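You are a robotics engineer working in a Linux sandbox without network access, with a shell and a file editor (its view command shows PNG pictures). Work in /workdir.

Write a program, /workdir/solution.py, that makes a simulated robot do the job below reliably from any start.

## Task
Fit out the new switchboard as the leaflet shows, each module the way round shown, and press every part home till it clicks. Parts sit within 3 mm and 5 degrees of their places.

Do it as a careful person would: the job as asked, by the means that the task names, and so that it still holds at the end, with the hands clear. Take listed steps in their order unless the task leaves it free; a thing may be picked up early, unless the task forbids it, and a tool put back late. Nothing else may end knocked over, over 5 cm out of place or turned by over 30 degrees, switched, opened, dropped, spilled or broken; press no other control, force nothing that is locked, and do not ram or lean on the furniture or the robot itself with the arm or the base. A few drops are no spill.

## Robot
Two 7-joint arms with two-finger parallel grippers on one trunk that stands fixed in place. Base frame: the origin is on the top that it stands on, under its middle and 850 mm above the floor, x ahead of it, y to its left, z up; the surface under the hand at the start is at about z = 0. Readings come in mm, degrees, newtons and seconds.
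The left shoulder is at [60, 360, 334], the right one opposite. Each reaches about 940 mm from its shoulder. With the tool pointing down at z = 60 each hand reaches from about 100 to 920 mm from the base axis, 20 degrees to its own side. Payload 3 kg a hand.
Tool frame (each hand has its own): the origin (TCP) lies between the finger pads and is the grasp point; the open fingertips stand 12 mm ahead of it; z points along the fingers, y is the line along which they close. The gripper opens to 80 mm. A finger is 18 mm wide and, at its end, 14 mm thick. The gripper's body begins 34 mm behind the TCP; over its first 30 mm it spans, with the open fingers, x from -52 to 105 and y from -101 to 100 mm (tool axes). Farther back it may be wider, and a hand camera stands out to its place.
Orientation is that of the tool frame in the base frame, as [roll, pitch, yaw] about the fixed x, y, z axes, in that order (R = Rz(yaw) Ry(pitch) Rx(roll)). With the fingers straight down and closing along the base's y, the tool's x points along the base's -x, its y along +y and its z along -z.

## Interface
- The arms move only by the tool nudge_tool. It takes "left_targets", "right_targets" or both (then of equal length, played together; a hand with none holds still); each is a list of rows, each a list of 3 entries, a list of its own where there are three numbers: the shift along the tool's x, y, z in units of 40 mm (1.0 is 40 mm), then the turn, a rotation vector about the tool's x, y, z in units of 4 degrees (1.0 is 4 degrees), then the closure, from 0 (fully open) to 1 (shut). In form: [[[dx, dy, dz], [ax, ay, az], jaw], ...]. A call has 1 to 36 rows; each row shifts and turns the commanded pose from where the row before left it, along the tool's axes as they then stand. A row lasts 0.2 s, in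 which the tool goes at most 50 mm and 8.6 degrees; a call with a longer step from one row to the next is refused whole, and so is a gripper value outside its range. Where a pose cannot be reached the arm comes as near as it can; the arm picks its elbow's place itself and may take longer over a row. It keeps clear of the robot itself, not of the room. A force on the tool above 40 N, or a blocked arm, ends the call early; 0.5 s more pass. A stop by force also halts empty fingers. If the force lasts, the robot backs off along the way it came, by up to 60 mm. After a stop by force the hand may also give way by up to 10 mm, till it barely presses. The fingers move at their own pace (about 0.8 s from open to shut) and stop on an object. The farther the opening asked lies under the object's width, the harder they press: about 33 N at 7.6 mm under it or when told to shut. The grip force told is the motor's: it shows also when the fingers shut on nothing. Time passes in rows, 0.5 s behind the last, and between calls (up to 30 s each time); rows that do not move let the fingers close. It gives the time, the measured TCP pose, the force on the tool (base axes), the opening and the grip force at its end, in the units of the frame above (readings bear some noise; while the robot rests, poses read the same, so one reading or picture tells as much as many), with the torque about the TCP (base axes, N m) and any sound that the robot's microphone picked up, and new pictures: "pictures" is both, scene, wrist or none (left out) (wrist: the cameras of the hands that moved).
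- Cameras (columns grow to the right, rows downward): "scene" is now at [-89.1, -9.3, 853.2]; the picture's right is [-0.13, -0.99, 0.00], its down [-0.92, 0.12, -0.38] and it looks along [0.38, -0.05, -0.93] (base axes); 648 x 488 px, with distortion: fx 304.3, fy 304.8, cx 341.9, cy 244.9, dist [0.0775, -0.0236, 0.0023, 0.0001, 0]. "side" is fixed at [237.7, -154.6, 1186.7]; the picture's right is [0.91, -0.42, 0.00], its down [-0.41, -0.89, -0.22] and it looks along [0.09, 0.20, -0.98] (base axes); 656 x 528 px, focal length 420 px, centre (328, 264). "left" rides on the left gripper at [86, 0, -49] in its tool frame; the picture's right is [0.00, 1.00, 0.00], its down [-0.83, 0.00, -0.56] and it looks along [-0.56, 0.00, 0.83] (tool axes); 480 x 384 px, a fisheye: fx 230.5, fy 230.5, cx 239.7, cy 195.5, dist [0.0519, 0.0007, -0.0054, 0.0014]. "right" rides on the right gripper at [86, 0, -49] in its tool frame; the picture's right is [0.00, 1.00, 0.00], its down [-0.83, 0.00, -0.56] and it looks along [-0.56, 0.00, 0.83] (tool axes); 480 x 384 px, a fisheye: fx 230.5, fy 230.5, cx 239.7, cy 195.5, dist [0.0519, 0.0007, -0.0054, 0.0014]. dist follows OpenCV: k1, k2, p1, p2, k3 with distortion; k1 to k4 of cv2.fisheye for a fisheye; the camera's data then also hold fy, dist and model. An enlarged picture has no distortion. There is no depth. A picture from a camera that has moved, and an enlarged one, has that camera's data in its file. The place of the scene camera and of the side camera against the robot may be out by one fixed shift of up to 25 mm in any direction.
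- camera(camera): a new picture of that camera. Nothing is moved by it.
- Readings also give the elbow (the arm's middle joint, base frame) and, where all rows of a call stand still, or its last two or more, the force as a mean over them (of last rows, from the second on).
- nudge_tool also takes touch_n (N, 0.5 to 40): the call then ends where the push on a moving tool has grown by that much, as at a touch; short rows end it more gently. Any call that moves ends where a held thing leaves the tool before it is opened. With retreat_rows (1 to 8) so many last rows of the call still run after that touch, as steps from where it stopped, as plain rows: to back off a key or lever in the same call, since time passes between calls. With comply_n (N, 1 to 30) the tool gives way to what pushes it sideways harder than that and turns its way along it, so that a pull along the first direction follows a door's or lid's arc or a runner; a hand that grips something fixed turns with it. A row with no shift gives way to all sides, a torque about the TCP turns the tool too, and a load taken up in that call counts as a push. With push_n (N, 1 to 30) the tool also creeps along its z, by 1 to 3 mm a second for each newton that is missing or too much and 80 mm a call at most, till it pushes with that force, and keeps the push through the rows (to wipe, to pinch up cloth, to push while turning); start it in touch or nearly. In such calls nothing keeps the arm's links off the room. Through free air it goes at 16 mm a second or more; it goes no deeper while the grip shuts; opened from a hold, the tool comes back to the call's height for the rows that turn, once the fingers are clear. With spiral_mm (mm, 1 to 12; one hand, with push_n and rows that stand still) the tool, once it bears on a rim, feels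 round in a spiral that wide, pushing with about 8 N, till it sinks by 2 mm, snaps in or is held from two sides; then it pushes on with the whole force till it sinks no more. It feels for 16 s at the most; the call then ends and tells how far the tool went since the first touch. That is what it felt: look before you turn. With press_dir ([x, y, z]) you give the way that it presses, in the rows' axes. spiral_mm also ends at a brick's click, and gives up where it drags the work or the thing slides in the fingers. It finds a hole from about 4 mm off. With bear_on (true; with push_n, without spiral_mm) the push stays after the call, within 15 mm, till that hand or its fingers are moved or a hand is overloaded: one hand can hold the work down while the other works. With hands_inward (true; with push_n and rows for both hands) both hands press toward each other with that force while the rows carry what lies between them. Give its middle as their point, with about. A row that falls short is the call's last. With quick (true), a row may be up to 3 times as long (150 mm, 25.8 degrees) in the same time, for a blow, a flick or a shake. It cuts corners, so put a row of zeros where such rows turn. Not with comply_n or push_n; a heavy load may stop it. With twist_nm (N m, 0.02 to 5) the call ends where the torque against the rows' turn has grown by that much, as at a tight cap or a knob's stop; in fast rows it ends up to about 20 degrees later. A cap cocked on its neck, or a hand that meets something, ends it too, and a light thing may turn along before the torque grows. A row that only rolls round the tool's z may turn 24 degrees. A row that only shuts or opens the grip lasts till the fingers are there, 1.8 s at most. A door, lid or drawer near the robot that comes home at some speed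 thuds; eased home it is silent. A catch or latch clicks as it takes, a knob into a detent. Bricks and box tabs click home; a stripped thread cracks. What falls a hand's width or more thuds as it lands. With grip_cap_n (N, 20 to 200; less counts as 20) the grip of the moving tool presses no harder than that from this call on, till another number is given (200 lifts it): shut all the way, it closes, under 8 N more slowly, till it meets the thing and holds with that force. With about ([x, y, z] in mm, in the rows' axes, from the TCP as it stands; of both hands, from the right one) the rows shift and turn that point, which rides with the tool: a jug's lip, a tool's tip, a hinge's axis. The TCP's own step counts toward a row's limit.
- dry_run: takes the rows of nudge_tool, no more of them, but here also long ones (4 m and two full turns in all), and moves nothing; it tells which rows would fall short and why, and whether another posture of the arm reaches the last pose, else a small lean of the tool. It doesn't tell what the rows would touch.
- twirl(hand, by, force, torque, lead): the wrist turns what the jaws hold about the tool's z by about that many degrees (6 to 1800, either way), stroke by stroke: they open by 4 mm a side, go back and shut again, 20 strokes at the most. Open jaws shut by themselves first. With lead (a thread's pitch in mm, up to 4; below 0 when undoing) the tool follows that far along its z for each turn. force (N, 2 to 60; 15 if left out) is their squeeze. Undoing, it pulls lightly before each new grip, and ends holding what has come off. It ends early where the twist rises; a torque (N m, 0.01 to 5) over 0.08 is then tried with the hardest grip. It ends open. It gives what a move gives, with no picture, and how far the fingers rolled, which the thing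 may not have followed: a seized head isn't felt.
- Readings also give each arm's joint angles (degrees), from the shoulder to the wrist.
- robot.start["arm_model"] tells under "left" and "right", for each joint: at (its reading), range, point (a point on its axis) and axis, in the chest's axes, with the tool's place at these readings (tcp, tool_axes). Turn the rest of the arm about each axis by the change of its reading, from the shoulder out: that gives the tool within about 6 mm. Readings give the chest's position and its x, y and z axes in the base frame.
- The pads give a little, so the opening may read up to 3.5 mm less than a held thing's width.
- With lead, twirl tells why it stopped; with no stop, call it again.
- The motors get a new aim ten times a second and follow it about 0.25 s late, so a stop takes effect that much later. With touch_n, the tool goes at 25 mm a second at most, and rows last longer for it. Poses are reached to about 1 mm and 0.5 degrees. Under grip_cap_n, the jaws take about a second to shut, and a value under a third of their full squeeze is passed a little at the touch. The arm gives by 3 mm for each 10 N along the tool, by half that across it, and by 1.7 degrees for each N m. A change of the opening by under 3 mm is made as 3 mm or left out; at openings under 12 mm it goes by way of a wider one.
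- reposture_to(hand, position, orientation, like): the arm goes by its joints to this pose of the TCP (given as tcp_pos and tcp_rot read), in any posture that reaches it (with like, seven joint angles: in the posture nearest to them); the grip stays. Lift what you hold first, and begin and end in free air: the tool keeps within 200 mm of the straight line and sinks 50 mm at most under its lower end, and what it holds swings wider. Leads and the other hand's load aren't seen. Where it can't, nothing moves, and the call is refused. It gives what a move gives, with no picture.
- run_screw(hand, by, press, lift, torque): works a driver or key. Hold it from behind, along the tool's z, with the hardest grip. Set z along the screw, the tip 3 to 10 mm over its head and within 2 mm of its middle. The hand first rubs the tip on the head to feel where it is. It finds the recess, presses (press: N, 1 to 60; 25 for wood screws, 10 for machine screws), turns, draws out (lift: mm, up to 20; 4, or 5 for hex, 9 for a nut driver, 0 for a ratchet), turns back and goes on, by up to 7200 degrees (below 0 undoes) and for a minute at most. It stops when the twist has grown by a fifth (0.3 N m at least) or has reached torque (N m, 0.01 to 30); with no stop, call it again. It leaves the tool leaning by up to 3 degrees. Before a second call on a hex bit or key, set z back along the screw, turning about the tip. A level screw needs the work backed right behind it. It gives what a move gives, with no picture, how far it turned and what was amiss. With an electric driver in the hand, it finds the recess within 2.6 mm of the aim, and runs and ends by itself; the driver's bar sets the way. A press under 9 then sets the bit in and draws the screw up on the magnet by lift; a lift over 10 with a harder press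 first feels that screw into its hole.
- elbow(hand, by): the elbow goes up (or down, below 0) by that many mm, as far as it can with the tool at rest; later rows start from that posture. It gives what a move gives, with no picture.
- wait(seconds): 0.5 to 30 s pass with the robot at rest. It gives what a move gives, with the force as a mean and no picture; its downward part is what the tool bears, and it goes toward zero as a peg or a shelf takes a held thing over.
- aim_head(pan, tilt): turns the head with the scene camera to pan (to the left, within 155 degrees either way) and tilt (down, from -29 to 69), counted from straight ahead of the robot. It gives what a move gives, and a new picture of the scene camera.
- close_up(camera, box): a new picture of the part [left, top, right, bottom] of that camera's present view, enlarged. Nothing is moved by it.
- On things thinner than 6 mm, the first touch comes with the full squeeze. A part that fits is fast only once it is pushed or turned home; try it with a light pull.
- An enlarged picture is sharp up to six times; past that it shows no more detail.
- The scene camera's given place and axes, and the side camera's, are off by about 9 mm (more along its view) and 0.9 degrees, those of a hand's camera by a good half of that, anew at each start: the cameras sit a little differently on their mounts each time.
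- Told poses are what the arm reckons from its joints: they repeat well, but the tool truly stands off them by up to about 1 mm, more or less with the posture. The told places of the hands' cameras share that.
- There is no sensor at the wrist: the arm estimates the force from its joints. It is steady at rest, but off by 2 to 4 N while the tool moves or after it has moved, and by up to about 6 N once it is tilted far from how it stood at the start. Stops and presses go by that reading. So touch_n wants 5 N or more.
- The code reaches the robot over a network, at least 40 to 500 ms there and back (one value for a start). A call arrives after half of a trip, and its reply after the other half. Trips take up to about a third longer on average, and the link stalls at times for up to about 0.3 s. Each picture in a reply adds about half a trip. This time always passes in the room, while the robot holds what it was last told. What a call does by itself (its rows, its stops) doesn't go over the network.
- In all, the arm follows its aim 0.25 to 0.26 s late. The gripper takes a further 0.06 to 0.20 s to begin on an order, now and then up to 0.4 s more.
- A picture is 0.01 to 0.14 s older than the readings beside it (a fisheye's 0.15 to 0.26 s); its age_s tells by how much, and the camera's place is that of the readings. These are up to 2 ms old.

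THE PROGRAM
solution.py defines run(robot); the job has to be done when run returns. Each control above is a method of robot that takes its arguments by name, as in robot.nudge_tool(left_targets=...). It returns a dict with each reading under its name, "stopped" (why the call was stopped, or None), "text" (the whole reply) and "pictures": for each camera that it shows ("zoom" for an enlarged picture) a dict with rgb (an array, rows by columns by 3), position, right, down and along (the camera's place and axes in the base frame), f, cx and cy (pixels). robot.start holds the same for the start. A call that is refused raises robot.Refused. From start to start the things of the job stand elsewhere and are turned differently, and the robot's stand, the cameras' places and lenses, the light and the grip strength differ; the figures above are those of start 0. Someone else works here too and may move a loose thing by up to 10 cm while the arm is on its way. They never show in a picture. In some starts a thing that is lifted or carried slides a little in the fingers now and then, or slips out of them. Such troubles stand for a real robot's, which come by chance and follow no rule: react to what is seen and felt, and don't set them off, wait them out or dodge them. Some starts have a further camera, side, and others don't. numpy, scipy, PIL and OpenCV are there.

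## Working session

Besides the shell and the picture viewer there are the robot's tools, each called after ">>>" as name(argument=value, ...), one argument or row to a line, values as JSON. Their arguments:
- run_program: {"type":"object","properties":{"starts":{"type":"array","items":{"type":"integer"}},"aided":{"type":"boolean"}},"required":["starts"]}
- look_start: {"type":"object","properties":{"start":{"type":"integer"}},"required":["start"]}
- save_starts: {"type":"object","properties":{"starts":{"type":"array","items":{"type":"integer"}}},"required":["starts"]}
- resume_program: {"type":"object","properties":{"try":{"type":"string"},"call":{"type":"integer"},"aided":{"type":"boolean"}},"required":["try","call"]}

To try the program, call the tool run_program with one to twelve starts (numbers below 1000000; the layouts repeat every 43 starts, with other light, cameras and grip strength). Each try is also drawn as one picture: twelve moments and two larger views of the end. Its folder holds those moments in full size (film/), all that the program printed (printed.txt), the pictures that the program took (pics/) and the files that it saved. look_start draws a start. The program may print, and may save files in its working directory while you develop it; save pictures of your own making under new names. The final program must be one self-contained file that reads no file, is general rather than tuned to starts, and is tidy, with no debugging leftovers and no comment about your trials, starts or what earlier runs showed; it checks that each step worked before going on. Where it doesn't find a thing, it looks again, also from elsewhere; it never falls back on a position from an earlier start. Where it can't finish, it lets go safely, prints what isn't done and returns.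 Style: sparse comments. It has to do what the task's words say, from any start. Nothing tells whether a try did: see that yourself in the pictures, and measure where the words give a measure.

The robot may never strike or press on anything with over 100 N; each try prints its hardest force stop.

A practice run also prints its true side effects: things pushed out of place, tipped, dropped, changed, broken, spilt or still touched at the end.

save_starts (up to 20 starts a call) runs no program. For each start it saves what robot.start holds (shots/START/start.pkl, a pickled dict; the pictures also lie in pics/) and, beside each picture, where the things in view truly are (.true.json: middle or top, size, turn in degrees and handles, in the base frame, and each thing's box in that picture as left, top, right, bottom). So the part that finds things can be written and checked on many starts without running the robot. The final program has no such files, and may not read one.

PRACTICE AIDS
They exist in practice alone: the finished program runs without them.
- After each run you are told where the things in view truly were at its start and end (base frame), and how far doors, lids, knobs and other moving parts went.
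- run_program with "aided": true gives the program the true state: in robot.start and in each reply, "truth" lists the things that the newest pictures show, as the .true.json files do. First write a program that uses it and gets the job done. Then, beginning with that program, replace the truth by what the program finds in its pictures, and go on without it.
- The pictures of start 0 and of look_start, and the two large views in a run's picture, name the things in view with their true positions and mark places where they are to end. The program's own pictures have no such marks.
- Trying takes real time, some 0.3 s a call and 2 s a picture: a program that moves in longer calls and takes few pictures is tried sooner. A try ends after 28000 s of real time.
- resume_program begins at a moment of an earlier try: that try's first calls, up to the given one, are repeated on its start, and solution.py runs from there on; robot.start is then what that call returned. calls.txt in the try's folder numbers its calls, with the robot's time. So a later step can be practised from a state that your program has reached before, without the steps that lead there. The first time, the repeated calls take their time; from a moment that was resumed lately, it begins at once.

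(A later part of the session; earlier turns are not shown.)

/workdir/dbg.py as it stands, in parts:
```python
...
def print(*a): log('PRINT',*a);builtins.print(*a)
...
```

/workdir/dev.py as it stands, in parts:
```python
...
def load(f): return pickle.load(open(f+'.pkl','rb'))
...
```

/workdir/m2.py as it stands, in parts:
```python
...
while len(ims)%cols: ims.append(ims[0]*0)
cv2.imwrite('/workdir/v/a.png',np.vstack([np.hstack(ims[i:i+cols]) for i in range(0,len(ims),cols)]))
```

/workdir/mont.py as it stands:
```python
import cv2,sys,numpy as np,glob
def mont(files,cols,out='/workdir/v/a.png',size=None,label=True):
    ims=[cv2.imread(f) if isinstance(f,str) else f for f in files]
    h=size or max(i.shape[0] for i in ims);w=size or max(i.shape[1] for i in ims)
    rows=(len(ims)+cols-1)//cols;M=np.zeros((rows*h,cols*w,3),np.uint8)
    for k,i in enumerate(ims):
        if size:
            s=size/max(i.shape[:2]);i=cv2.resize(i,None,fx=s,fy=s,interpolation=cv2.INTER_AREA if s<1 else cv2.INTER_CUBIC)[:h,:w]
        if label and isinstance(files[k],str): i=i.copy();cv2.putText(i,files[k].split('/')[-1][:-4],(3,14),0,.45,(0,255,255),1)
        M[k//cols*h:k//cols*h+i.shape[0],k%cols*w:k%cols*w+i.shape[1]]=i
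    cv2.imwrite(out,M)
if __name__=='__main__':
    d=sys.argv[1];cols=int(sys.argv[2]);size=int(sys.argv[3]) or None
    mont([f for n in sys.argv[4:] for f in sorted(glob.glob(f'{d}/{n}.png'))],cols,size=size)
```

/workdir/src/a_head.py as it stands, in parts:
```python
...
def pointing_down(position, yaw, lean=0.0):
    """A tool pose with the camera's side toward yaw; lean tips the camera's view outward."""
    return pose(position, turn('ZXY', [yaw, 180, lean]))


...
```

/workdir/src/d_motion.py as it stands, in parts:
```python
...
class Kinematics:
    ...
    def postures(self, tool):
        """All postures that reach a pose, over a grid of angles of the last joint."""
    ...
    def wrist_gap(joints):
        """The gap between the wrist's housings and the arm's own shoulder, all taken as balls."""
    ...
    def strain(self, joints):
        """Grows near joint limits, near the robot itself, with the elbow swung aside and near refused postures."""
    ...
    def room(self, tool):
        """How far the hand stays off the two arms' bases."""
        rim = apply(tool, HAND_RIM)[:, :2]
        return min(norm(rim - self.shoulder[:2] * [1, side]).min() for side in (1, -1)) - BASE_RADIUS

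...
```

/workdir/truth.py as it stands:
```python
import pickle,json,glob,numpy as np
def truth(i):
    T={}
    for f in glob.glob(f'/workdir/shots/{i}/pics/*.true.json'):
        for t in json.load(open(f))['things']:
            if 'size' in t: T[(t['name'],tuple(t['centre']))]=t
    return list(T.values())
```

>>> run_program(
  starts=[9,0,1,2,4,5],
)

```text
start 9: the program ran to its end; ended at 1013 s after 640 calls; force stops 0; side effects: none; picture: runs/021_start9/film.png
truly, at the start (base frame, mm): switchboard case middle [291.0, -50.0, 18.0], turned 111.0 degrees; black rocker middle [242.0, 337.0, 23.0], turned -94.0 degrees; black rocker middle [247.0, 416.0, 23.0], turned -94.0 degrees; blue bell push middle [233.0, 217.0, 23.0], turned -94.0 degrees; blank module middle [239.0, 297.0, 21.0], turned -94.0 degrees; fan regulator middle [314.0, 311.0, 25.0], turned -94.0 degrees; white outlet module middle [308.0, 231.0, 21.0], turned -94.0 degrees; black rocker middle [236.0, 257.0, 23.0], turned -94.0 degrees; red lamp rocker middle [244.0, 376.0, 23.0], turned -94.0 degrees; grey outlet module middle [311.0, 387.0, 21.0], turned -112.0 degrees; black fan knob middle [380.0, 306.0, 12.0], turned -94.0 degrees; green safety cap middle [386.0, 386.0, 17.0], turned -94.0 degrees; cover plate middle [291.0, -358.0, 20.0], turned -90.0 degrees; orange safety cap middle [374.0, 226.0, 17.0], turned -94.0 degrees; ceiling light switch middle [638.0, 374.0, 265.0], turned to 7.0 degrees (shut -7.0, open 7.0); sink light switch middle [638.0, 350.0, 268.0], turned to -7.0 degrees (shut -7.0, open 7.0)
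truly, at the end (base frame, mm): switchboard case middle [291.0, -51.0, 18.0], turned 110.0 degrees; black rocker middle [324.0, -51.0, 31.0], turned 111.0 degrees; black rocker middle [272.0, -94.0, 31.0], turned 110.0 degrees; blue bell push middle [264.0, -73.0, 31.0], turned 110.0 degrees; blank module middle [256.0, -52.0, 30.0], turned 110.0 degrees; fan regulator middle [245.0, -20.0, 33.0], turned 110.0 degrees; white outlet module middle [336.0, -82.0, 29.0], turned 111.0 degrees; black rocker middle [280.0, -115.0, 31.0], turned 110.0 degrees; red lamp rocker middle [317.0, -30.0, 31.0], turned 110.0 degrees; grey outlet module middle [305.0, 2.0, 29.0], turned 110.0 degrees; black fan knob middle [245.0, -20.0, 53.0], turned 111.0 degrees; green safety cap middle [336.0, -82.0, 50.0], turned 111.0 degrees; cover plate middle [291.0, -51.0, 40.0], turned 110.0 degrees; orange safety cap middle [305.0, 2.0, 50.0], turned 110.0 degrees; ceiling light switch middle [638.0, 374.0, 265.0], turned to 7.0 degrees (shut -7.0, open 7.0); sink light switch middle [638.0, 350.0, 268.0], turned to -7.0 degrees (shut -7.0, open 7.0)
truly, parts that move: ceiling light switch turns from -7 (shut) to 7 (open) degrees: 7 at the start, 7 to 7 on the way, 7 at the end; sink light switch turns from -7 (shut) to 7 (open) degrees: -7 at the start, -7 to -7 on the way, -7 at the end; right socket switch turns from -7 (shut) to 7 (open) degrees: -7 at the start, -7 to -7 on the way, -7 at the end; left socket switch turns from -7 (shut) to 7 (open) degrees: -7 at the start, -7 to -7 on the way, -7 at the end; kettle lid turns from 0 (shut) to 80 (open) degrees: -0 at the start, -0 to -0 on the way, -0 at the end
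Every part has clicked home.

start 0: the program ran to its end; ended at 224 s after 143 calls; force stops 0; side effects: none; picture: runs/021_start0/film.png
truly, at the start (base frame, mm): switchboard case middle [229.0, -115.0, 18.0], turned -139.0 degrees; black rocker middle [239.0, 285.0, 23.0], turned -90.0 degrees; black rocker middle [239.0, 365.0, 23.0], turned -90.0 degrees; blue bell push middle [239.0, 165.0, 23.0], turned -90.0 degrees; blank module middle [239.0, 245.0, 21.0], turned -90.0 degrees; fan regulator middle [313.0, 265.0, 25.0], turned -90.0 degrees; white outlet module middle [313.0, 185.0, 21.0], turned -90.0 degrees; black rocker middle [239.0, 205.0, 23.0], turned -90.0 degrees; red lamp rocker middle [239.0, 325.0, 23.0], turned -90.0 degrees; grey outlet module middle [313.0, 345.0, 21.0], turned -90.0 degrees; black fan knob middle [379.0, 265.0, 12.0], turned -90.0 degrees; green safety cap middle [379.0, 345.0, 17.0], turned -90.0 degrees; cover plate middle [298.0, -448.0, 20.0], turned -95.0 degrees; orange safety cap middle [379.0, 185.0, 17.0], turned -90.0 degrees; right socket switch middle [638.0, 244.0, 211.0], turned to -7.0 degrees (shut -7.0, open 7.0); sink light switch middle [638.0, 300.0, 268.0], turned to -7.0 degrees (shut -7.0, open 7.0)
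truly, at the end (base frame, mm): switchboard case middle [229.0, -115.0, 18.0], turned -139.0 degrees; black rocker middle [239.0, 285.0, 23.0], turned -90.0 degrees; black rocker middle [239.0, 365.0, 23.0], turned -90.0 degrees; blue bell push middle [239.0, 165.0, 23.0], turned -90.0 degrees; blank module middle [239.0, 245.0, 21.0], turned -90.0 degrees; fan regulator middle [313.0, 265.0, 25.0], turned -90.0 degrees; white outlet module middle [313.0, 185.0, 21.0], turned -90.0 degrees; black rocker middle [293.0, -103.0, 31.0], turned -139.0 degrees; red lamp rocker middle [239.0, 325.0, 23.0], turned -90.0 degrees; grey outlet module middle [313.0, 345.0, 21.0], turned -90.0 degrees; black fan knob middle [379.0, 265.0, 12.0], turned -90.0 degrees; green safety cap middle [379.0, 345.0, 17.0], turned -90.0 degrees; cover plate middle [298.0, -448.0, 20.0], turned -95.0 degrees; orange safety cap middle [379.0, 185.0, 17.0], turned -90.0 degrees; brown tray middle [305.0, 265.0, 6.0], turned -90.0 degrees; kettle lid middle [416.0, -766.0, 185.0], turned to -0.0 degrees (shut 0.0, open 80.0)
truly, parts that move: right socket switch turns from -7 (shut) to 7 (open) degrees: -7 at the start, -7 to -7 on the way, -7 at the end; sink light switch turns from -7 (shut) to 7 (open) degrees: -7 at the start, -7 to -7 on the way, -7 at the end; left socket switch turns from -7 (shut) to 7 (open) degrees: -7 at the start, -7 to -7 on the way, -7 at the end; kettle lid turns from 0 (shut) to 80 (open) degrees: -0 at the start, -0 to -0 on the way, -0 at the end
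install: the fingers met something beside the black rocker
install: the fingers met something beside the black rocker
install: the fingers met something beside the black rocker
install: the fingers met something beside the black rocker
install: the fingers met something beside the black rocker
install: the fingers met something beside the black rocker
install: the fingers met something beside the black rocker
travel: the left arm finds no way to [380. 500. 380.]
Not fitted: black rocker, blue bell push, blank module, fan regulator, white outlet, black rocker, red lamp rocker, grey outlet, cover plate, knob, green cap, orange cap

start 1: the program ran to its end; ended at 1009 s after 633 calls; force stops 0; side effects: none; picture: runs/021_start1/film.png
truly, at the start (base frame, mm): switchboard case middle [271.0, 1.0, 18.0], turned -18.0 degrees; black rocker middle [233.0, 335.0, 23.0], turned -90.0 degrees; black rocker middle [233.0, 415.0, 23.0], turned -90.0 degrees; blue bell push middle [234.0, 215.0, 23.0], turned -90.0 degrees; blank module middle [234.0, 295.0, 21.0], turned -90.0 degrees; fan regulator middle [307.0, 315.0, 25.0], turned -90.0 degrees; white outlet module middle [308.0, 235.0, 21.0], turned -90.0 degrees; black rocker middle [234.0, 255.0, 23.0], turned -90.0 degrees; red lamp rocker middle [233.0, 375.0, 23.0], turned -90.0 degrees; grey outlet module middle [307.0, 395.0, 21.0], turned -90.0 degrees; black fan knob middle [373.0, 315.0, 12.0], turned -90.0 degrees; green safety cap middle [373.0, 395.0, 17.0], turned -90.0 degrees; cover plate middle [252.0, -345.0, 20.0], turned -82.0 degrees; orange safety cap middle [374.0, 235.0, 17.0], turned -90.0 degrees; sink light switch middle [638.0, 350.0, 268.0], turned to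 -7.0 degrees (shut -7.0, open 7.0); ceiling light switch middle [638.0, 374.0, 265.0], turned to 7.0 degrees (shut -7.0, open 7.0)
truly, at the end (base frame, mm): switchboard case middle [272.0, 1.0, 18.0], turned -18.0 degrees; black rocker middle [251.0, -26.0, 31.0], turned -19.0 degrees; black rocker middle [250.0, 42.0, 31.0], turned -18.0 degrees; blue bell push middle [272.0, 35.0, 31.0], turned -19.0 degrees; blank module middle [293.0, 28.0, 29.0], turned -18.0 degrees; fan regulator middle [325.0, 17.0, 33.0], turned -19.0 degrees; white outlet module middle [219.0, -15.0, 29.0], turned -18.0 degrees; black rocker middle [229.0, 50.0, 31.0], turned -19.0 degrees; red lamp rocker middle [273.0, -33.0, 31.0], turned -19.0 degrees; grey outlet module middle [305.0, -43.0, 29.0], turned -18.0 degrees; black fan knob middle [325.0, 17.0, 53.0], turned -18.0 degrees; green safety cap middle [219.0, -15.0, 50.0], turned -18.0 degrees; cover plate middle [272.0, 1.0, 40.0], turned -18.0 degrees; orange safety cap middle [305.0, -43.0, 50.0], turned -18.0 degrees; ceiling light switch middle [638.0, 374.0, 265.0], turned to 7.0 degrees (shut -7.0, open 7.0); kettle lid middle [419.0, -796.0, 185.0], turned to -0.0 degrees (shut 0.0, open 80.0)
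truly, parts that move: sink light switch turns from -7 (shut) to 7 (open) degrees: -7 at the start, -7 to -7 on the way, -7 at the end; ceiling light switch turns from -7 (shut) to 7 (open) degrees: 7 at the start, 7 to 7 on the way, 7 at the end; right socket switch turns from -7 (shut) to 7 (open) degrees: -7 at the start, -7 to -7 on the way, -7 at the end; left socket switch turns from -7 (shut) to 7 (open) degrees: -7 at the start, -7 to -7 on the way, -7 at the end; kettle lid turns from 0 (shut) to 80 (open) degrees: -0 at the start, -0 to -0 on the way, -0 at the end
install: the fingers met something beside the knob
Every part has clicked home.

start 2: the program ran to its end; ended at 1186 s after 651 calls; force stops 0; side effects: none; picture: runs/021_start2/film.png
truly, at the start (base frame, mm): switchboard case middle [219.0, 32.0, 18.0], turned -115.0 degrees; black rocker middle [239.0, 385.0, 23.0], turned -90.0 degrees; black rocker middle [239.0, 465.0, 23.0], turned -90.0 degrees; blue bell push middle [239.0, 265.0, 23.0], turned -90.0 degrees; blank module middle [239.0, 345.0, 21.0], turned -90.0 degrees; fan regulator middle [313.0, 365.0, 25.0], turned -90.0 degrees; white outlet module middle [313.0, 285.0, 21.0], turned -90.0 degrees; black rocker middle [239.0, 305.0, 23.0], turned -90.0 degrees; red lamp rocker middle [239.0, 425.0, 23.0], turned -90.0 degrees; grey outlet module middle [313.0, 445.0, 21.0], turned -90.0 degrees; black fan knob middle [379.0, 365.0, 12.0], turned -90.0 degrees; green safety cap middle [379.0, 445.0, 17.0], turned -90.0 degrees; cover plate middle [250.0, -337.0, 20.0], turned -96.0 degrees; orange safety cap middle [379.0, 285.0, 17.0], turned -90.0 degrees; ceiling light switch middle [638.0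, 424.0, 265.0], turned to 7.0 degrees (shut -7.0, open 7.0); sink light switch middle [638.0, 400.0, 268.0], turned to -7.0 degrees (shut -7.0, open 7.0)
truly, at the end (base frame, mm): switchboard case middle [221.0, 32.0, 18.0], turned -115.0 degrees; black rocker middle [197.0, 56.0, 31.0], turned -115.0 degrees; black rocker middle [274.0, 69.0, 31.0], turned -115.0 degrees; blue bell push middle [254.0, 29.0, 31.0], turned -115.0 degrees; blank module middle [246.0, 8.0, 29.0], turned -115.0 degrees; fan regulator middle [231.0, -22.0, 33.0], turned -115.0 degrees; white outlet module middle [211.0, 86.0, 29.0], turned -114.0 degrees; black rocker middle [265.0, 49.0, 31.0], turned -115.0 degrees; red lamp rocker middle [188.0, 35.0, 31.0], turned -115.0 degrees; grey outlet module middle [173.0, 5.0, 29.0], turned -115.0 degrees; black fan knob middle [231.0, -22.0, 53.0], turned -115.0 degrees; green safety cap middle [211.0, 86.0, 50.0], turned -114.0 degrees; cover plate middle [221.0, 32.0, 40.0], turned -115.0 degrees; orange safety cap middle [173.0, 5.0, 50.0], turned -117.0 degrees; ceiling light switch middle [638.0, 424.0, 265.0], turned to 7.0 degrees (shut -7.0, open 7.0); kettle lid middle [479.0, -668.0, 185.0], turned to -0.0 degrees (shut 0.0, open 80.0)
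truly, parts that move: ceiling light switch turns from -7 (shut) to 7 (open) degrees: 7 at the start, 7 to 7 on the way, 7 at the end; sink light switch turns from -7 (shut) to 7 (open) degrees: -7 at the start, -7 to -7 on the way, -7 at the end; right socket switch turns from -7 (shut) to 7 (open) degrees: -7 at the start, -7 to -7 on the way, -7 at the end; kettle lid turns from 0 (shut) to 80 (open) degrees: -0 at the start, -0 to -0 on the way, -0 at the end
Every part has clicked home.

start 4: the program ran to its end; ended at 639 s after 357 calls; force stops 0; side effects: none; picture: runs/021_start4/film.png
truly, at the start (base frame, mm): switchboard case middle [251.0, -4.0, 18.0], turned 33.0 degrees; black rocker middle [234.0, 343.0, 23.0], turned -88.0 degrees; black rocker middle [232.0, 423.0, 23.0], turned -88.0 degrees; blue bell push middle [238.0, 223.0, 23.0], turned -88.0 degrees; blank module middle [236.0, 303.0, 21.0], turned -88.0 degrees; fan regulator middle [297.0, 337.0, 25.0], turned -11.0 degrees; white outlet module middle [312.0, 246.0, 21.0], turned -88.0 degrees; black rocker middle [237.0, 263.0, 23.0], turned -88.0 degrees; red lamp rocker middle [233.0, 383.0, 23.0], turned -88.0 degrees; grey outlet module middle [306.0, 406.0, 21.0], turned -88.0 degrees; black fan knob middle [375.0, 328.0, 12.0], turned -88.0 degrees; green safety cap middle [372.0, 408.0, 17.0], turned -88.0 degrees; cover plate middle [273.0, -359.0, 20.0], turned -69.0 degrees; orange safety cap middle [378.0, 248.0, 17.0], turned -88.0 degrees; ceiling light switch middle [638.0, 374.0, 265.0], turned to 7.0 degrees (shut -7.0, open 7.0); sink light switch middle [638.0, 350.0, 268.0], turned to -7.0 degrees (shut -7.0, open 7.0)
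truly, at the end (base frame, mm): switchboard case middle [251.0, -4.0, 18.0], turned 33.0 degrees; black rocker middle [234.0, 343.0, 23.0], turned -88.0 degrees; black rocker middle [205.0, 5.0, 31.0], turned 33.0 degrees; blue bell push middle [224.0, 17.0, 31.0], turned 33.0 degrees; blank module middle [243.0, 29.0, 30.0], turned 33.0 degrees; fan regulator middle [271.0, 48.0, 33.0], turned 33.0 degrees; white outlet module middle [231.0, -55.0, 29.0], turned 33.0 degrees; black rocker middle [187.0, -8.0, 31.0], turned 32.0 degrees; red lamp rocker middle [233.0, 383.0, 23.0], turned -88.0 degrees; grey outlet module middle [306.0, 406.0, 21.0], turned -88.0 degrees; black fan knob middle [375.0, 328.0, 12.0], turned -88.0 degrees; green safety cap middle [372.0, 408.0, 17.0], turned -88.0 degrees; cover plate middle [273.0, -359.0, 20.0], turned -69.0 degrees; orange safety cap middle [378.0, 248.0, 17.0], turned -88.0 degrees; kettle lid middle [461.0, -745.0, 185.0], turned to -0.0 degrees (shut 0.0, open 80.0); ceiling light switch middle [638.0, 374.0, 265.0], turned to 7.0 degrees (shut -7.0, open 7.0)
truly, parts that move: ceiling light switch turns from -7 (shut) to 7 (open) degrees: 7 at the start, 7 to 7 on the way, 7 at the end; sink light switch turns from -7 (shut) to 7 (open) degrees: -7 at the start, -7 to -7 on the way, -7 at the end; right socket switch turns from -7 (shut) to 7 (open) degrees: -7 at the start, -7 to -7 on the way, -7 at the end; kettle lid turns from 0 (shut) to 80 (open) degrees: -0 at the start, -0 to -0 on the way, -0 at the end
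install: the fingers met something beside the black rocker
install: the fingers met something beside the black rocker
install: the fingers met something beside the black rocker
install: the fingers met something beside the black rocker
install: the fingers met something beside the black rocker
install: the fingers met something beside the black rocker
install: the fingers met something beside the black rocker
Not fitted: black rocker, red lamp rocker, grey outlet, cover plate, knob, green cap, orange cap

start 5: the program ran to its end; ended at 620 s after 403 calls; force stops 0; side effects: none; picture: runs/021_start5/film.png
truly, at the start (base frame, mm): switchboard case middle [262.0, -23.0, 18.0], turned 77.0 degrees; black rocker middle [230.0, 328.0, 23.0], turned -91.0 degrees; black rocker middle [232.0, 408.0, 23.0], turned -91.0 degrees; blue bell push middle [228.0, 208.0, 23.0], turned -91.0 degrees; blank module middle [230.0, 288.0, 21.0], turned -91.0 degrees; fan regulator middle [304.0, 306.0, 25.0], turned -91.0 degrees; white outlet module middle [302.0, 226.0, 21.0], turned -91.0 degrees; black rocker middle [229.0, 248.0, 23.0], turned -91.0 degrees; red lamp rocker middle [231.0, 368.0, 23.0], turned -91.0 degrees; grey outlet module middle [294.0, 398.0, 21.0], turned -96.0 degrees; black fan knob middle [370.0, 305.0, 12.0], turned -91.0 degrees; green safety cap middle [372.0, 385.0, 17.0], turned -91.0 degrees; cover plate middle [347.0, -392.0, 20.0], turned -92.0 degrees; orange safety cap middle [368.0, 225.0, 17.0], turned -91.0 degrees; ceiling light switch middle [638.0, 374.0, 265.0], turned to 7.0 degrees (shut -7.0, open 7.0); sink light switch middle [638.0, 350.0, 268.0], turned to -7.0 degrees (shut -7.0, open 7.0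)
truly, at the end (base frame, mm): switchboard case middle [214.0, -3.0, 18.0], turned 77.0 degrees; black rocker middle [242.0, -21.0, 31.0], turned 77.0 degrees; black rocker middle [175.0, -29.0, 32.0], turned 77.0 degrees; blue bell push middle [180.0, -7.0, 32.0], turned 77.0 degrees; blank module middle [185.0, 15.0, 30.0], turned 77.0 degrees; fan regulator middle [193.0, 48.0, 33.0], turned 77.0 degrees; white outlet module middle [235.0, -54.0, 29.0], turned 77.0 degrees; black rocker middle [171.0, -51.0, 32.0], turned 77.0 degrees; red lamp rocker middle [232.0, 368.0, 23.0], turned -91.0 degrees; grey outlet module middle [294.0, 398.0, 21.0], turned -96.0 degrees; black fan knob middle [370.0, 305.0, 12.0], turned -91.0 degrees; green safety cap middle [372.0, 385.0, 17.0], turned -91.0 degrees; cover plate middle [347.0, -392.0, 20.0], turned -92.0 degrees; orange safety cap middle [368.0, 225.0, 17.0], turned -91.0 degrees; brown tray middle [296.0, 307.0, 6.0], turned -91.0 degrees; kettle lid middle [444.0, -716.0, 185.0], turned to -0.0 degrees (shut 0.0, open 80.0)
truly, parts that move: ceiling light switch turns from -7 (shut) to 7 (open) degrees: 7 at the start, 7 to 7 on the way, 7 at the end; sink light switch turns from -7 (shut) to 7 (open) degrees: -7 at the start, -7 to -7 on the way, -7 at the end; right socket switch turns from -7 (shut) to 7 (open) degrees: -7 at the start, -7 to -7 on the way, -7 at the end; left socket switch turns from -7 (shut) to 7 (open) degrees: -7 at the start, -7 to -7 on the way, -7 at the end; kettle lid turns from 0 (shut) to 80 (open) degrees: -0 at the start, -0 to -0 on the way, -0 at the end; kettle switch turns from 0 (shut) to 12 (open) degrees: 0 at the start, 0 to 0 on the way, 0 at the end
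install: the left arm finds no way to [247.   1.  97.]
install: the left arm finds no way to [247.   1.  97.]
install: the left arm finds no way to [247.   1.  97.]
install: the left arm finds no way to [247.   1.  97.]
install: the left arm finds no way to [247.   1.  97.]
install: the left arm finds no way to [247.   1.  97.]
install: the left arm finds no way to [247.   1.  97.]
travel: the left arm finds no way to [380. 500. 380.]
Not fitted: red lamp rocker, grey outlet, cover plate, knob, green cap, orange cap
```

```bash
cd /workdir; python3 sm.py 021 | cut -c1-220 | uniq; echo; tail -32 runs/021_start0/log.txt | cut -c1-200
```

```text
##### 021_start0 END calls 143
   black rocker 77    ! 91 [239. 364.  69.] w 25.7 [] stopped in row 2 (left hand): the arm was blocked (arm near the robot's body); the commanded pose is now the measured one
   black rocker 77 PRINT install: the fingers met something beside the black rocker
   black rocker 77    ! 99 [240. 363.  68.] w 26.5 [] stopped in row 2 (left hand): the arm was blocked (arm near the robot's body); the commanded pose is now the measured one
   black rocker 77 PRINT install: the fingers met something beside the black rocker
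   black rocker 77    ! 107 [239. 365.  68.] w 26.3 [] stopped in row 2 (left hand): the arm was blocked (arm near the robot's body); the commanded pose is now the measured one
   black rocker 77 PRINT install: the fingers met something beside the black rocker
   black rocker 77    ! 115 [239. 364.  69.] w 25.9 [] stopped in row 2 (left hand): the arm was blocked (arm near the robot's body); the commanded pose is now the measured one
   black rocker 77 PRINT install: the fingers met something beside the black rocker
   black rocker 77    ! 123 [239. 363.  68.] w 25.6 [] stopped in row 2 (left hand): the arm was blocked (arm near the robot's body); the commanded pose is now the measured one
   black rocker 77 PRINT install: the fingers met something beside the black rocker
   black rocker 77    ! 131 [239. 366.  69.] w 25.6 [] stopped in row 2 (left hand): the arm was blocked (arm near the robot's body); the commanded pose is now the measured one
   black rocker 77 PRINT install: the fingers met something beside the black rocker
   black rocker 77    ! 139 [240. 364.  69.] w 25.6 [] stopped in row 2 (left hand): the arm was blocked (arm near the robot's body); the commanded pose is now the measured one
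   black rocker 77 PRINT install: the fingers met something beside the black rocker
   black rocker 77 PRINT travel: the left arm finds no way to [380. 500. 380.]
   black rocker 77 PRINT Not fitted: black rocker, blue bell push, blank module, fan regulator, white outlet, black rocker, red lamp rocker, grey outlet, cover plate, knob, green cap, orange cap
   forces 19 | held 0.79-0.79(1) case 0.84-0.84(1) close 0.84-0.88(8) insp 0.90-0.92(2) refused 1
##### 021_start1 END calls 633
   black rocker [v009] held [ 3.31  0.1  -0.21  0.2   0.   -0.04] 0.83 0.84
   knob 498 PRINT install: the fingers met something beside the knob
   orange cap 589   reached 6.5 of -1
   orange cap [v064] held [-0.24  0.14  4.96  0.18  0.01 -0.11] 0.84 0.7
   orange cap 589 PRINT Every part has clicked home.
   forces 14 13 17 12 19 20 14 14 24 22 24 21 20 | held 0.73-0.90(14) case 0.59-0.84(14) close 0.70-0.94(15) insp 0.69-0.94(26) refused 1
##### 021_start2 END calls 651
   orange cap 605 PRINT Every part has clicked home.
   forces 23 25 15 18 25 20 23 23 24 24 22 10 16 | held 0.68-0.90(13) case 0.57-0.79(13) close 0.66-0.93(13) insp 0.67-0.97(26) refused 4
##### 021_start4 END calls 357
   black rocker 280    ! 292 [234. 343.  69.] w 26.2 [] stopped in row 2 (left hand): the arm was blocked (arm near the robot's body); the commanded pose is now the measured one
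   black rocker 280 PRINT install: the fingers met something beside the black rocker
   black rocker 280    ! 300 [235. 342.  69.] w 26.5 [] stopped in row 2 (left hand): the arm was blocked (arm near the robot's body); the commanded pose is now the measured one
   black rocker 280 PRINT install: the fingers met something beside the black rocker
   black rocker 280    ! 308 [234. 344.  70.] w 25.8 [] stopped in row 2 (left hand): the arm was blocked (arm near the robot's body); the commanded pose is now the measured one
   black rocker 280 PRINT install: the fingers met something beside the black rocker
   black rocker 280    ! 316 [234. 342.  70.] w 26.9 [] stopped in row 2 (left hand): the arm was blocked (arm near the robot's body); the commanded pose is now the measured one
   black rocker 280 PRINT install: the fingers met something beside the black rocker
   black rocker 280    ! 324 [234. 342.  70.] w 26.5 [] stopped in row 2 (left hand): the arm was blocked (arm near the robot's body); the commanded pose is now the measured one
   black rocker 280 PRINT install: the fingers met something beside the black rocker
   black rocker 280    ! 332 [234. 344.  70.] w 26.5 [] stopped in row 2 (left hand): the arm was blocked (arm near the robot's body); the commanded pose is now the measured one
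   black rocker 280 PRINT install: the fingers met something beside the black rocker
   black rocker 280    ! 340 [234. 343.  70.] w 26.5 [] stopped in row 2 (left hand): the arm was blocked (arm near the robot's body); the commanded pose is now the measured one
   black rocker 280 PRINT install: the fingers met something beside the black rocker
   black rocker 280 PRINT Not fitted: black rocker, red lamp rocker, grey outlet, cover plate, knob, green cap, orange cap
   forces 14 21 13 13 20 26 | held 0.76-0.86(6) case 0.69-0.78(6) close 0.66-0.88(13) insp 0.74-0.92(12) refused 1
##### 021_start5 END calls 403
   black rocker [v013] held [-0.95  0.29  4.73  0.15  0.07  0.02] 0.78 0.84
   black rocker 0   reached 12.7 of 8.3
   red lamp rocker 343    ! 350 [248. 368.  86.] w 79.6 [] stopped (left hand): the arm was blocked (arm near the robot's body); the commanded pose is now the measured one
   red lamp rocker 343 PRINT install: the left arm finds no way to [247.   1.  97.]
   red lamp rocker 343 PRINT travel: the left arm finds no way to [380. 500. 380.]
   red lamp rocker 343 PRINT Not fitted: red lamp rocker, grey outlet, cover plate, knob, green cap, orange cap
   forces 14 12 8 12 18 17 15 | held 0.76-0.87(8) case 0.56-0.75(8) close 0.75-0.89(8) insp 0.66-0.97(14) refused 4
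##### 021_start9 END calls 640
   orange cap 600 PRINT Every part has clicked home.
   forces 17 18 16 16 25 24 16 10 23 27 20 16 23 | held 0.72-0.86(13) case 0.64-0.81(13) close 0.66-0.88(13) insp 0.67-0.96(26) refused 3

[v012] close black rocker [239.01 364.52   4.  ] -89.3 sup 0.84 ev 44 cost 223 hold 90
   ! 91 [239. 364.  69.] w 25.7 [] stopped in row 2 (left hand): the arm was blocked (arm near the robot's body); the commanded pose is now the measured one
  lower end [ 0.29 -0.32 27.8 ] [ 2.1 -0.4 -0.1]
PRINT install: the fingers met something beside the black rocker
[v013] close black rocker [238.89 364.64   4.  ] -89.4 sup 0.87 ev 44 cost 223 hold 90
   ! 99 [240. 363.  68.] w 26.5 [] stopped in row 2 (left hand): the arm was blocked (arm near the robot's body); the commanded pose is now the measured one
  lower end [ 0.69 -0.64 27.3 ] [ 1.5  0.1 -0.9]
PRINT install: the fingers met something beside the black rocker
[v014] close black rocker [238.74 364.54   4.  ] -89.4 sup 0.86 ev 43 cost 224 hold 90
   ! 107 [239. 365.  68.] w 26.3 [] stopped in row 2 (left hand): the arm was blocked (arm near the robot's body); the commanded pose is now the measured one
  lower end [ 0.47 -0.44 26.6 ] [ 0.7 -0.3 -0.8]
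PRINT install: the fingers met something beside the black rocker
[v015] close black rocker [238.76 364.6    4.  ] -89.4 sup 0.87 ev 44 cost 224 hold 90
   ! 115 [239. 364.  69.] w 25.9 [] stopped in row 2 (left hand): the arm was blocked (arm near the robot's body); the commanded pose is now the measured one
  lower end [ 0.24 -0.1  28.2 ] [ 1.6 -0.4  0.7]
PRINT install: the fingers met something beside the black rocker
[v016] close black rocker [239.17 364.79   4.  ] -89.4 sup 0.88 ev 45 cost 221 hold 90
   ! 123 [239. 363.  68.] w 25.6 [] stopped in row 2 (left hand): the arm was blocked (arm near the robot's body); the commanded pose is now the measured one
  lower end [ 0.22 -0.19 26.5 ] [ 0.9  0.7 -0.6]
PRINT install: the fingers met something beside the black rocker
[v017] close black rocker [238.99 364.63   4.  ] -89.3 sup 0.85 ev 45 cost 223 hold 90
   ! 131 [239. 366.  69.] w 25.6 [] stopped in row 2 (left hand): the arm was blocked (arm near the robot's body); the commanded pose is now the measured one
  lower end [ 0.13 -0.13 27.7 ] [ 1.9 -0.3 -0.2]
PRINT install: the fingers met something beside the black rocker
[v018] close black rocker [239.01 364.38   4.  ] -89.4 sup 0.86 ev 43 cost 222 hold 90
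   ! 139 [240. 364.  69.] w 25.6 [] stopped in row 2 (left hand): the arm was blocked (arm near the robot's body); the commanded pose is now the measured one
  lower end [ 0.49  0.12 27.8 ] [ 2.  -0.9 -0.8]
PRINT install: the fingers met something beside the black rocker
REFUSED [  59.    6.  -71.  165. -156.  -14.  -34.] [239. 365.  84.]
PRINT travel: the left arm finds no way to [380. 500. 380.]
PRINT Not fitted: black rocker, blue bell push, blank module, fan regulator, white outlet, black rocker, red lamp rocker, grey outlet, cover plate, knob, green cap, orange cap
END calls 143
```

```bash
cd /workdir && tail -28 runs/021_start4/log.txt | cut -c1-200; echo; tail -40 runs/021_start5/log.txt | cut -c1-200; grep -A8 '== knob' runs/021_start1/log.txt
```

```text
PRINT install: the fingers met something beside the black rocker
[v033] close black rocker [234.16 342.89   4.  ] -88.2 sup 0.83 ev 43 cost 248 hold 90
   ! 300 [235. 342.  69.] w 26.5 [] stopped in row 2 (left hand): the arm was blocked (arm near the robot's body); the commanded pose is now the measured one
  lower end [ 0.4   0.21 28.  ] [-2.   0.2 -0.6]
PRINT install: the fingers met something beside the black rocker
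[v034] close black rocker [234.21 342.79   4.  ] -88.2 sup 0.84 ev 44 cost 247 hold 90
   ! 308 [234. 344.  70.] w 25.8 [] stopped in row 2 (left hand): the arm was blocked (arm near the robot's body); the commanded pose is now the measured one
  lower end [-0.17 -0.09 29.  ] [ 0.  -0.9 -0.8]
PRINT install: the fingers met something beside the black rocker
[v035] close black rocker [233.95 342.85   4.  ] -88.2 sup 0.83 ev 43 cost 249 hold 90
   ! 316 [234. 342.  70.] w 26.9 [] stopped in row 2 (left hand): the arm was blocked (arm near the robot's body); the commanded pose is now the measured one
  lower end [-0.05 -0.45 28.6 ] [ 0.   0.1 -0.4]
PRINT install: the fingers met something beside the black rocker
[v036] close black rocker [233.99 342.9    4.  ] -88.2 sup 0.84 ev 44 cost 249 hold 90
   ! 324 [234. 342.  70.] w 26.5 [] stopped in row 2 (left hand): the arm was blocked (arm near the robot's body); the commanded pose is now the measured one
  lower end [ 0.17  0.1  29.1 ] [ 0.3 -0.9 -0.2]
PRINT install: the fingers met something beside the black rocker
[v037] close black rocker [233.95 343.07   4.  ] -88.2 sup 0.84 ev 44 cost 249 hold 90
   ! 332 [234. 344.  70.] w 26.5 [] stopped in row 2 (left hand): the arm was blocked (arm near the robot's body); the commanded pose is now the measured one
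  lower end [ 0.19  0.13 28.9 ] [-1.2 -0.5 -0.7]
PRINT install: the fingers met something beside the black rocker
[v038] close black rocker [234.05 342.84   4.  ] -88.2 sup 0.84 ev 44 cost 248 hold 90
   ! 340 [234. 343.  70.] w 26.5 [] stopped in row 2 (left hand): the arm was blocked (arm near the robot's body); the commanded pose is now the measured one
  lower end [ 0.25 -0.24 28.6 ] [-0.8  0.5  0.4]
PRINT install: the fingers met something beside the black rocker
REFUSED [  65.    6.  -69.  166. -156.  -13.  -26.] [234. 343.  81.]
PRINT Not fitted: black rocker, red lamp rocker, grey outlet, cover plate, knob, green cap, orange cap
END calls 357

  -- placed t 411.1 call 284
[v035] inspect [-0.23  0.15  1.63 -0.19  0.03  0.09] 0.97
  lower end [-0.3  0.9  3.2] [0.9 1.9 1.2]
   ! 294 [235. -53.  58.] w 14.0 ['heard: snap'] None
  press 1.2/1 1.1/4 1.1/7 1.0/10 0.9/16 0.1/17 CLICK
[v036] inspect [-0.21  0.19  0.36 -0.23  0.05  0.1 ] 0.96
===== black rocker t 424.9 call 297
[v037] close black rocker [230.31 327.92   4.  ] -91.0 sup 0.86 ev 45 cost 264 hold 90
  lower end [ 0.39  0.08 -0.1 ] [0.5 2.4 0.4]
  gripped 21.1 39.2
  -- over t 464.4 call 320
[v038] held [-0.78  0.3   0.14 -0.1  -0.01 -0.06] 0.83 0.84
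case [-0.36 -0.02  0.06] 0.75
  lower end [ 0.81 -0.09  1.6 ] [-0.2  2.2  4.1]
  reached 14.5 of 12.9
  -- placed t 472.3 call 326
[v039] inspect [ 0.18  2.05 16.04 -1.86 -0.17 -0.09] 0.82
  lower end [ 0.18 -0.   10.6 ] [-0.9  2.   0.5]
   ! 340 [252. -19.  61.] w 0.0 ['heard: snap'] None
  press 8.6/1 8.5/4 8.3/9 8.0/12 7.4/14 6.6/16 4.0/14 3.5/16 1.8/15 0.8/15 CLICK
[v040] inspect [ 0.    0.81  1.24 -1.11 -0.14  0.04] 0.9
===== red lamp rocker t 488.7 call 343
   ! 350 [248. 368.  86.] w 79.6 [] stopped (left hand): the arm was blocked (arm near the robot's body); the commanded pose is now the measured one
REFUSED [ 123.   -5. -116.  167.  158.  -12.   28.] [231. 368.  79.]
REFUSED [ 118.   -6. -109.  167.  153.  -12.   34.] [231. 368.  79.]
REFUSED [-62.   6.  71. 167. 153. -12.  34.] [231. 368.  79.]
[v041] close red lamp rocker [231.56 367.69   4.  ] -91.0 sup 0.88 ev 48 cost 470 hold 90
  lower end [ 0.14 -0.09  0.3 ] [ 0.7  0.9 -1. ]
  gripped 21.1 39.3
PRINT install: the left arm finds no way to [247.   1.  97.]
PRINT install: the left arm finds no way to [247.   1.  97.]
PRINT install: the left arm finds no way to [247.   1.  97.]
PRINT install: the left arm finds no way to [247.   1.  97.]
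PRINT install: the left arm finds no way to [247.   1.  97.]
PRINT install: the left arm finds no way to [247.   1.  97.]
PRINT install: the left arm finds no way to [247.   1.  97.]
  lower end [0.6  0.21 1.1 ] [ 0.5  1.  -2. ]
PRINT travel: the left arm finds no way to [380. 500. 380.]
PRINT Not fitted: red lamp rocker, grey outlet, cover plate, knob, green cap, orange cap
END calls 403
===== knob t 800.4 call 498
[v053] close knob [373.8  315.25   4.  ] -135.0 sup 0.80 ev 11 cost 104 hold 0
  lower end [0.4  0.05 2.7 ] [ 1.5 -1.1  2.2]
PRINT install: the fingers met something beside the knob
[v054] close knob [374.26 315.16   4.  ] -135.0 sup 0.75 ev 10 cost 104 hold 0
  lower end [0.14 0.24 2.3 ] [ 2.1 -0.5  2.4]
  gripped 24.6 39.4
  -- over t 863.1 call 531
[v055] held [ 0.73  0.05  2.01 -0.22  0.09 -0.2 ] 0.73 0.85
```

```bash
cd /workdir && cat t_plan.py | head -50; cat > t16.py <<'E'
from dev import *
from truth import truth
exec(open('src/d_motion.py').read())
st=pickle.load(open('shots/0/start.pkl','rb'));K=Kinematics(st,'left')
for x,y in ((223,360),(231,368),(239,364),(234,343),(233,415),(235,290)):
  for lean in (0,-5,-9,-13):
    o=[]
    for z in (41,70,95):
        t=pointing_down((x,y,z),0,lean);P=K.postures(t)
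        for fam in (1,-1):
            Q=P[P[:,4]*fam>90]
            if len(Q):
                s=K.strain(Q);i=s.argmin();o.append('g%3.0f q4 %3.0f q6 %3.0f s%5.0f'%(K.wrist_gap(Q)[i],Q[i,3],Q[i,5],s[i]))
            else: o.append('-'*26)
    print(x,y,lean,'room %3.0f'%K.room(pointing_down((x,y,41),0,lean)),'|'.join(o[:5]))
print(pointing_down((0,0,0),0,-9)[:3,2])
for i in range(30):
    T=truth(i);ys=[t['yaw'] for t in T if any(w in t['name'] for w in ('rocker','module','cap','knob','push','regul'))];m=np.median(ys)
    print(i,[(t['name'],round(t['yaw']-m)) for t in T if any(w in t['name'] for w in ('rocker','module','cap','knob','push','regul')) and abs(t['yaw']-m)>1.5],end='; ')
E
python3 t16.py
```

```text
from dev import *
from truth import truth
exec(open('src/d_motion.py').read())
D=pointing_down;import os;ALL=int(os.environ.get('ALL',0))
SL={'blue bell push':(-11.25,32),'blank module':(11.25,32),'fan regulator':(45,32),'white outlet module':(-45,-32),'red lamp rocker':(11.25,-32),'grey outlet module':(45,-32),'black rocker':(-56.25,32),'black fan knob':(45,32),'green safety cap':(-45,-32),'orange safety cap':(45,-32)}
for s in map(int,sys.argv[1:]):
    st=pickle.load(open(f'shots/{s}/start.pkl','rb'));T=truth(s);out=[];t0=time.time()
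    K=Kinematics(st,'left');q=np.array(st['left_joint angles'])
    def go(g,hang=110):
        global q
        p,R=K.chain(q)[2:];r=K.plan(q,pose(p[0],R[0]),g,hang)
        out.append(str(len(r)) if r else 'FAIL%s%d'%(g[:3,3].round(),yaw_of(g)))
        if r: q=r[-1]
    c=[t for t in T if t['name']=='switchboard case'][0];C=flat(*c['centre'][:2],0,c['yaw'])
    for y in (420,220,20): go(D([350,y,220],0))
    for t in T*ALL:
        if t['name'] in SL:
            x,y,_=t['centre'];off=90 if x<350 else -90
            if 270<x<350: off=min((0,90,180,270),key=lambda o:K.ease(D([x,y,41],t['yaw']+o))+K.ease(D([x,y,70],t['yaw']+o)))
            go(D([x,y,66],t['yaw']+off));go(D(apply(C,[*SL[t['name']],85]),c['yaw']+off))
    K=Kinematics(st,'right');q=np.array(st['right_joint angles']);out.append('|')
    go(D([280,-620,400],135));go(D([350,-400,220],0));go(D([*c['centre'][:2],150],c['yaw']))
    t=[t for t in T if t['name']=='cover plate'][0];x,y,_=t['centre'];x=max(x,266)
    go(D([x,y,60],t['yaw']));go(D([*c['centre'][:2],80],c['yaw']),150)
    print(s,'%.0fs'%(time.time()-t0),*out)
223 360 0 room  10 g 51 q4 168 q6  -2 s  137|g 51 q4 168 q6  -2 s  737|g 27 q4 168 q6  -9 s  220|g 26 q4 168 q6  -9 s  822|--------------------------
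223 360 -5 room  14 g 63 q4 165 q6  -8 s   84|g 63 q4 165 q6  -8 s  684|g 40 q4 165 q6 -15 s  141|g 38 q4 165 q6 -15 s  741|--------------------------
223 360 -9 room  17 g 73 q4 162 q6 -13 s   71|g 73 q4 162 q6 -13 s  671|g 53 q4 163 q6 -19 s  127|g 51 q4 163 q6 -19 s  727|g 20 q4 163 q6 -24 s  276
223 360 -13 room  20 g 83 q4 159 q6 -18 s   78|g 83 q4 158 q6 -18 s  559|g 69 q4 160 q6 -23 s  148|g 77 q4 159 q6 -23 s  712|g 41 q4 160 q6 -28 s  279
231 368 0 room  18 g 59 q4 167 q6  -3 s  108|g 59 q4 167 q6  -3 s  708|g 34 q4 167 q6 -10 s  169|g 32 q4 167 q6 -10 s  772|--------------------------
231 368 -5 room  22 g 71 q4 163 q6  -9 s   70|g 71 q4 163 q6  -9 s  671|g 47 q4 164 q6 -16 s  121|g 41 q4 164 q6 -16 s  723|g 12 q4 163 q6 -20 s  552
231 368 -9 room  25 g 82 q4 160 q6 -14 s   64|g 82 q4 159 q6 -14 s  635|g 62 q4 161 q6 -20 s  118|g 58 q4 161 q6 -20 s  722|g 28 q4 162 q6 -25 s  223
231 368 -13 room  29 g 91 q4 157 q6 -19 s   78|g 91 q4 156 q6 -18 s  477|g 78 q4 158 q6 -24 s  151|g 82 q4 158 q6 -24 s  632|g 52 q4 159 q6 -29 s  289
239 364 0 room  26 g 67 q4 165 q6  -4 s   87|g 67 q4 165 q6  -4 s  687|g 43 q4 166 q6 -11 s  138|g 37 q4 166 q6 -11 s  739|--------------------------
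239 364 -5 room  30 g 79 q4 162 q6 -10 s   61|g 76 q4 162 q6 -10 s  662|g 56 q4 163 q6 -17 s  108|g 51 q4 163 q6 -17 s  710|g 18 q4 162 q6 -21 s  277
239 364 -9 room  33 g 89 q4 159 q6 -15 s   62|g 89 q4 158 q6 -15 s  551|g 70 q4 160 q6 -21 s  116|g 76 q4 159 q6 -20 s  680|g 39 q4 160 q6 -26 s  216
239 364 -13 room  36 g 99 q4 156 q6 -20 s   82|g 99 q4 155 q6 -20 s  396|g 85 q4 157 q6 -25 s  160|g 92 q4 156 q6 -24 s  553|g 61 q4 157 q6 -29 s  306
234 343 0 room  22 g 62 q4 166 q6  -3 s   98|g 62 q4 166 q6  -3 s  698|g 37 q4 167 q6 -10 s  153|g 35 q4 166 q6 -10 s  756|--------------------------
234 343 -5 room  26 g 75 q4 162 q6 -10 s   67|g 75 q4 163 q6 -10 s  665|g 49 q4 163 q6 -16 s  118|g 48 q4 163 q6 -16 s  713|g 13 q4 163 q6 -21 s  446
234 343 -9 room  29 g 85 q4 160 q6 -15 s   66|g 85 q4 158 q6 -14 s  594|g 62 q4 161 q6 -20 s  122|g 62 q4 161 q6 -21 s  715|g 31 q4 161 q6 -25 s  225
234 343 -13 room  32 g 95 q4 157 q6 -20 s   84|g 95 q4 156 q6 -19 s  437|g 79 q4 158 q6 -24 s  161|g 91 q4 157 q6 -24 s  591|g 52 q4 158 q6 -29 s  302
233 415 0 room  32 g 69 q4 165 q6  -4 s   81|g 69 q4 165 q6  -4 s  681|g 46 q4 166 q6 -11 s  130|g 36 q4 166 q6 -11 s  731|--------------------------
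233 415 -5 room  35 g 81 q4 162 q6 -10 s   55|g 73 q4 162 q6 -10 s  664|g 64 q4 162 q6 -17 s   99|g 46 q4 163 q6 -17 s  714|g 22 q4 162 q6 -21 s  213
233 415 -9 room  38 g 91 q4 159 q6 -15 s   53|g 91 q4 157 q6 -15 s  544|g 79 q4 160 q6 -21 s  104|g 68 q4 159 q6 -20 s  676|g 45 q4 160 q6 -26 s  199
233 415 -13 room  41 g101 q4 156 q6 -20 s   69|g101 q4 155 q6 -19 s  397|g 97 q4 157 q6 -25 s  142|g 83 q4 156 q6 -24 s  555|g 71 q4 157 q6 -29 s  282
235 290 0 room  40 g 76 q4 164 q6  -5 s   68|g 76 q4 164 q6  -5 s  667|g 53 q4 164 q6 -12 s  112|g 44 q4 164 q6 -12 s  712|--------------------------
235 290 -5 room  44 g 88 q4 160 q6 -11 s   60|g 88 q4 159 q6 -11 s  627|g 56 q4 161 q6 -17 s  108|g 63 q4 161 q6 -17 s  690|g 22 q4 161 q6 -22 s  213
235 290 -9 room  47 g 97 q4 158 q6 -16 s   71|g 97 q4 156 q6 -15 s  464|g 68 q4 158 q6 -21 s  128|g100 q4 158 q6 -21 s  586|g 41 q4 159 q6 -26 s  226
235 290 -13 room  50 g107 q4 155 q6 -20 s   99|g107 q4 154 q6 -20 s  315|g 82 q4 156 q6 -25 s  180|g110 q4 155 q6 -25 s  466|g 60 q4 156 q6 -29 s  327
[-0.16 -0.   -0.99]
0 []; 1 []; 2 []; 3 []; 4 [('fan regulator', 77)]; 5 [('grey outlet module', -5)]; 6 []; 7 []; 8 []; 9 [('grey outlet module', -18)]; 10 []; 11 [('fan regulator', 183)]; 12 [('white outlet module', 226)]; 13 [('fan regulator', -77)]; 14 []; 15 []; 16 [('fan regulator', 92)]; 17 []; 18 [('fan regulator', -9), ('grey outlet module', -10)]; 19 []; 20 []; 21 []; 22 [('white outlet module', 85), ('grey outlet module', 106)]; 23 []; 24 [('fan regulator', 249), ('white outlet module', 260)]; 25 []; 26 []; 27 [('fan regulator', -4)]; 28 [('grey outlet module', 179)]; 29 []; 
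```

```bash
cd /workdir && python3 - <<'E'
from truth import truth
import numpy as np
names=set()
for i in range(30):
    T=truth(i);d={t['name']:t for t in T};names|=set(d)
    l=d.get('switchboard leaflet');c=d['switchboard case'];k=d['orange safety cap']
    print(i,'case',np.round(c['centre'][:2]),round(c['yaw']),'ocap',np.round(k['centre'][:2]),'leaf',l and (np.round(l['centre']).tolist(),np.round(l['size']).tolist(),round(l['yaw'])))
print(names)
E
python3 - <<'E'
import cv2,numpy as np
ims=[]
for i in (0,1,2,5,6,10,13,17,20,22,26,28):
    im=cv2.imread(f'/workdir/shots/{i}/pics/000_scene.png');h,w=im.shape[:2]
    im=cv2.resize(im[int(h*.08):int(h*.66)],(660,290));cv2.putText(im,str(i),(3,20),0,.7,(0,255,255),2);ims.append(im)
cv2.imwrite('/workdir/v/a.png',np.vstack([np.hstack(ims[i:i+3]) for i in range(0,12,3)]))
E
```

```text
0 case [ 229. -115.] -139 ocap [379. 185.] leaf None
1 case [271.   1.] -18 ocap [374. 235.] leaf None
2 case [219.  32.] -115 ocap [379. 285.] leaf None
3 case [260.  10.] 20 ocap [379. 235.] leaf ([549.0, -33.0, 133.0], [420.0, 193.0, 265.0], -90)
4 case [251.  -4.] 33 ocap [378. 248.] leaf None
5 case [262. -23.] 77 ocap [368. 225.] leaf None
6 case [230. -60.] 133 ocap [375. 235.] leaf None
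7 case [226.  -3.] 133 ocap [379. 235.] leaf None
8 case [ 221. -140.] 10 ocap [379. 235.] leaf None
9 case [291. -50.] 111 ocap [374. 226.] leaf None
10 case [253.  13.] 146 ocap [372. 246.] leaf None
11 case [213. -80.] -27 ocap [370. 222.] leaf None
12 case [244. -89.] 69 ocap [371. 240.] leaf None
13 case [266. -26.] -136 ocap [375. 242.] leaf None
14 case [270. -81.] 90 ocap [373. 226.] leaf None
15 case [303. -53.] -102 ocap [370. 182.] leaf None
16 case [235.  20.] 119 ocap [381. 283.] leaf None
17 case [240. -10.] 143 ocap [379. 235.] leaf None
18 case [246. -85.] 121 ocap [379. 244.] leaf None
19 case [251.  46.] 170 ocap [379. 285.] leaf ([537.0, 39.0, 133.0], [420.0, 193.0, 265.0], -90)
20 case [232. -27.] 43 ocap [370. 232.] leaf None
21 case [279. -99.] 101 ocap [382. 231.] leaf ([512.0, -82.0, 133.0], [420.0, 193.0, 265.0], -89)
22 case [270.  21.] -47 ocap [379. 235.] leaf None
23 case [ 263. -100.] -149 ocap [375. 185.] leaf None
24 case [259. -47.] -23 ocap [379. 235.] leaf None
25 case [254. -49.] -51 ocap [379. 235.] leaf None
26 case [272.  12.] 149 ocap [383. 276.] leaf ([531.0, -8.0, 133.0], [420.0, 193.0, 265.0], -90)
27 case [ 289. -142.] 54 ocap [379. 135.] leaf None
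28 case [252. -22.] -16 ocap [379. 185.] leaf None
29 case [285.  26.] -22 ocap [370. 238.] leaf None
{'red lamp rocker', 'cover plate', 'black fan knob', 'switchboard case', 'green safety cap', 'blank module', 'fan regulator', 'blue bell push', 'orange safety cap', 'black rocker', 'white outlet module', 'grey outlet module', 'switchboard leaflet'}
```

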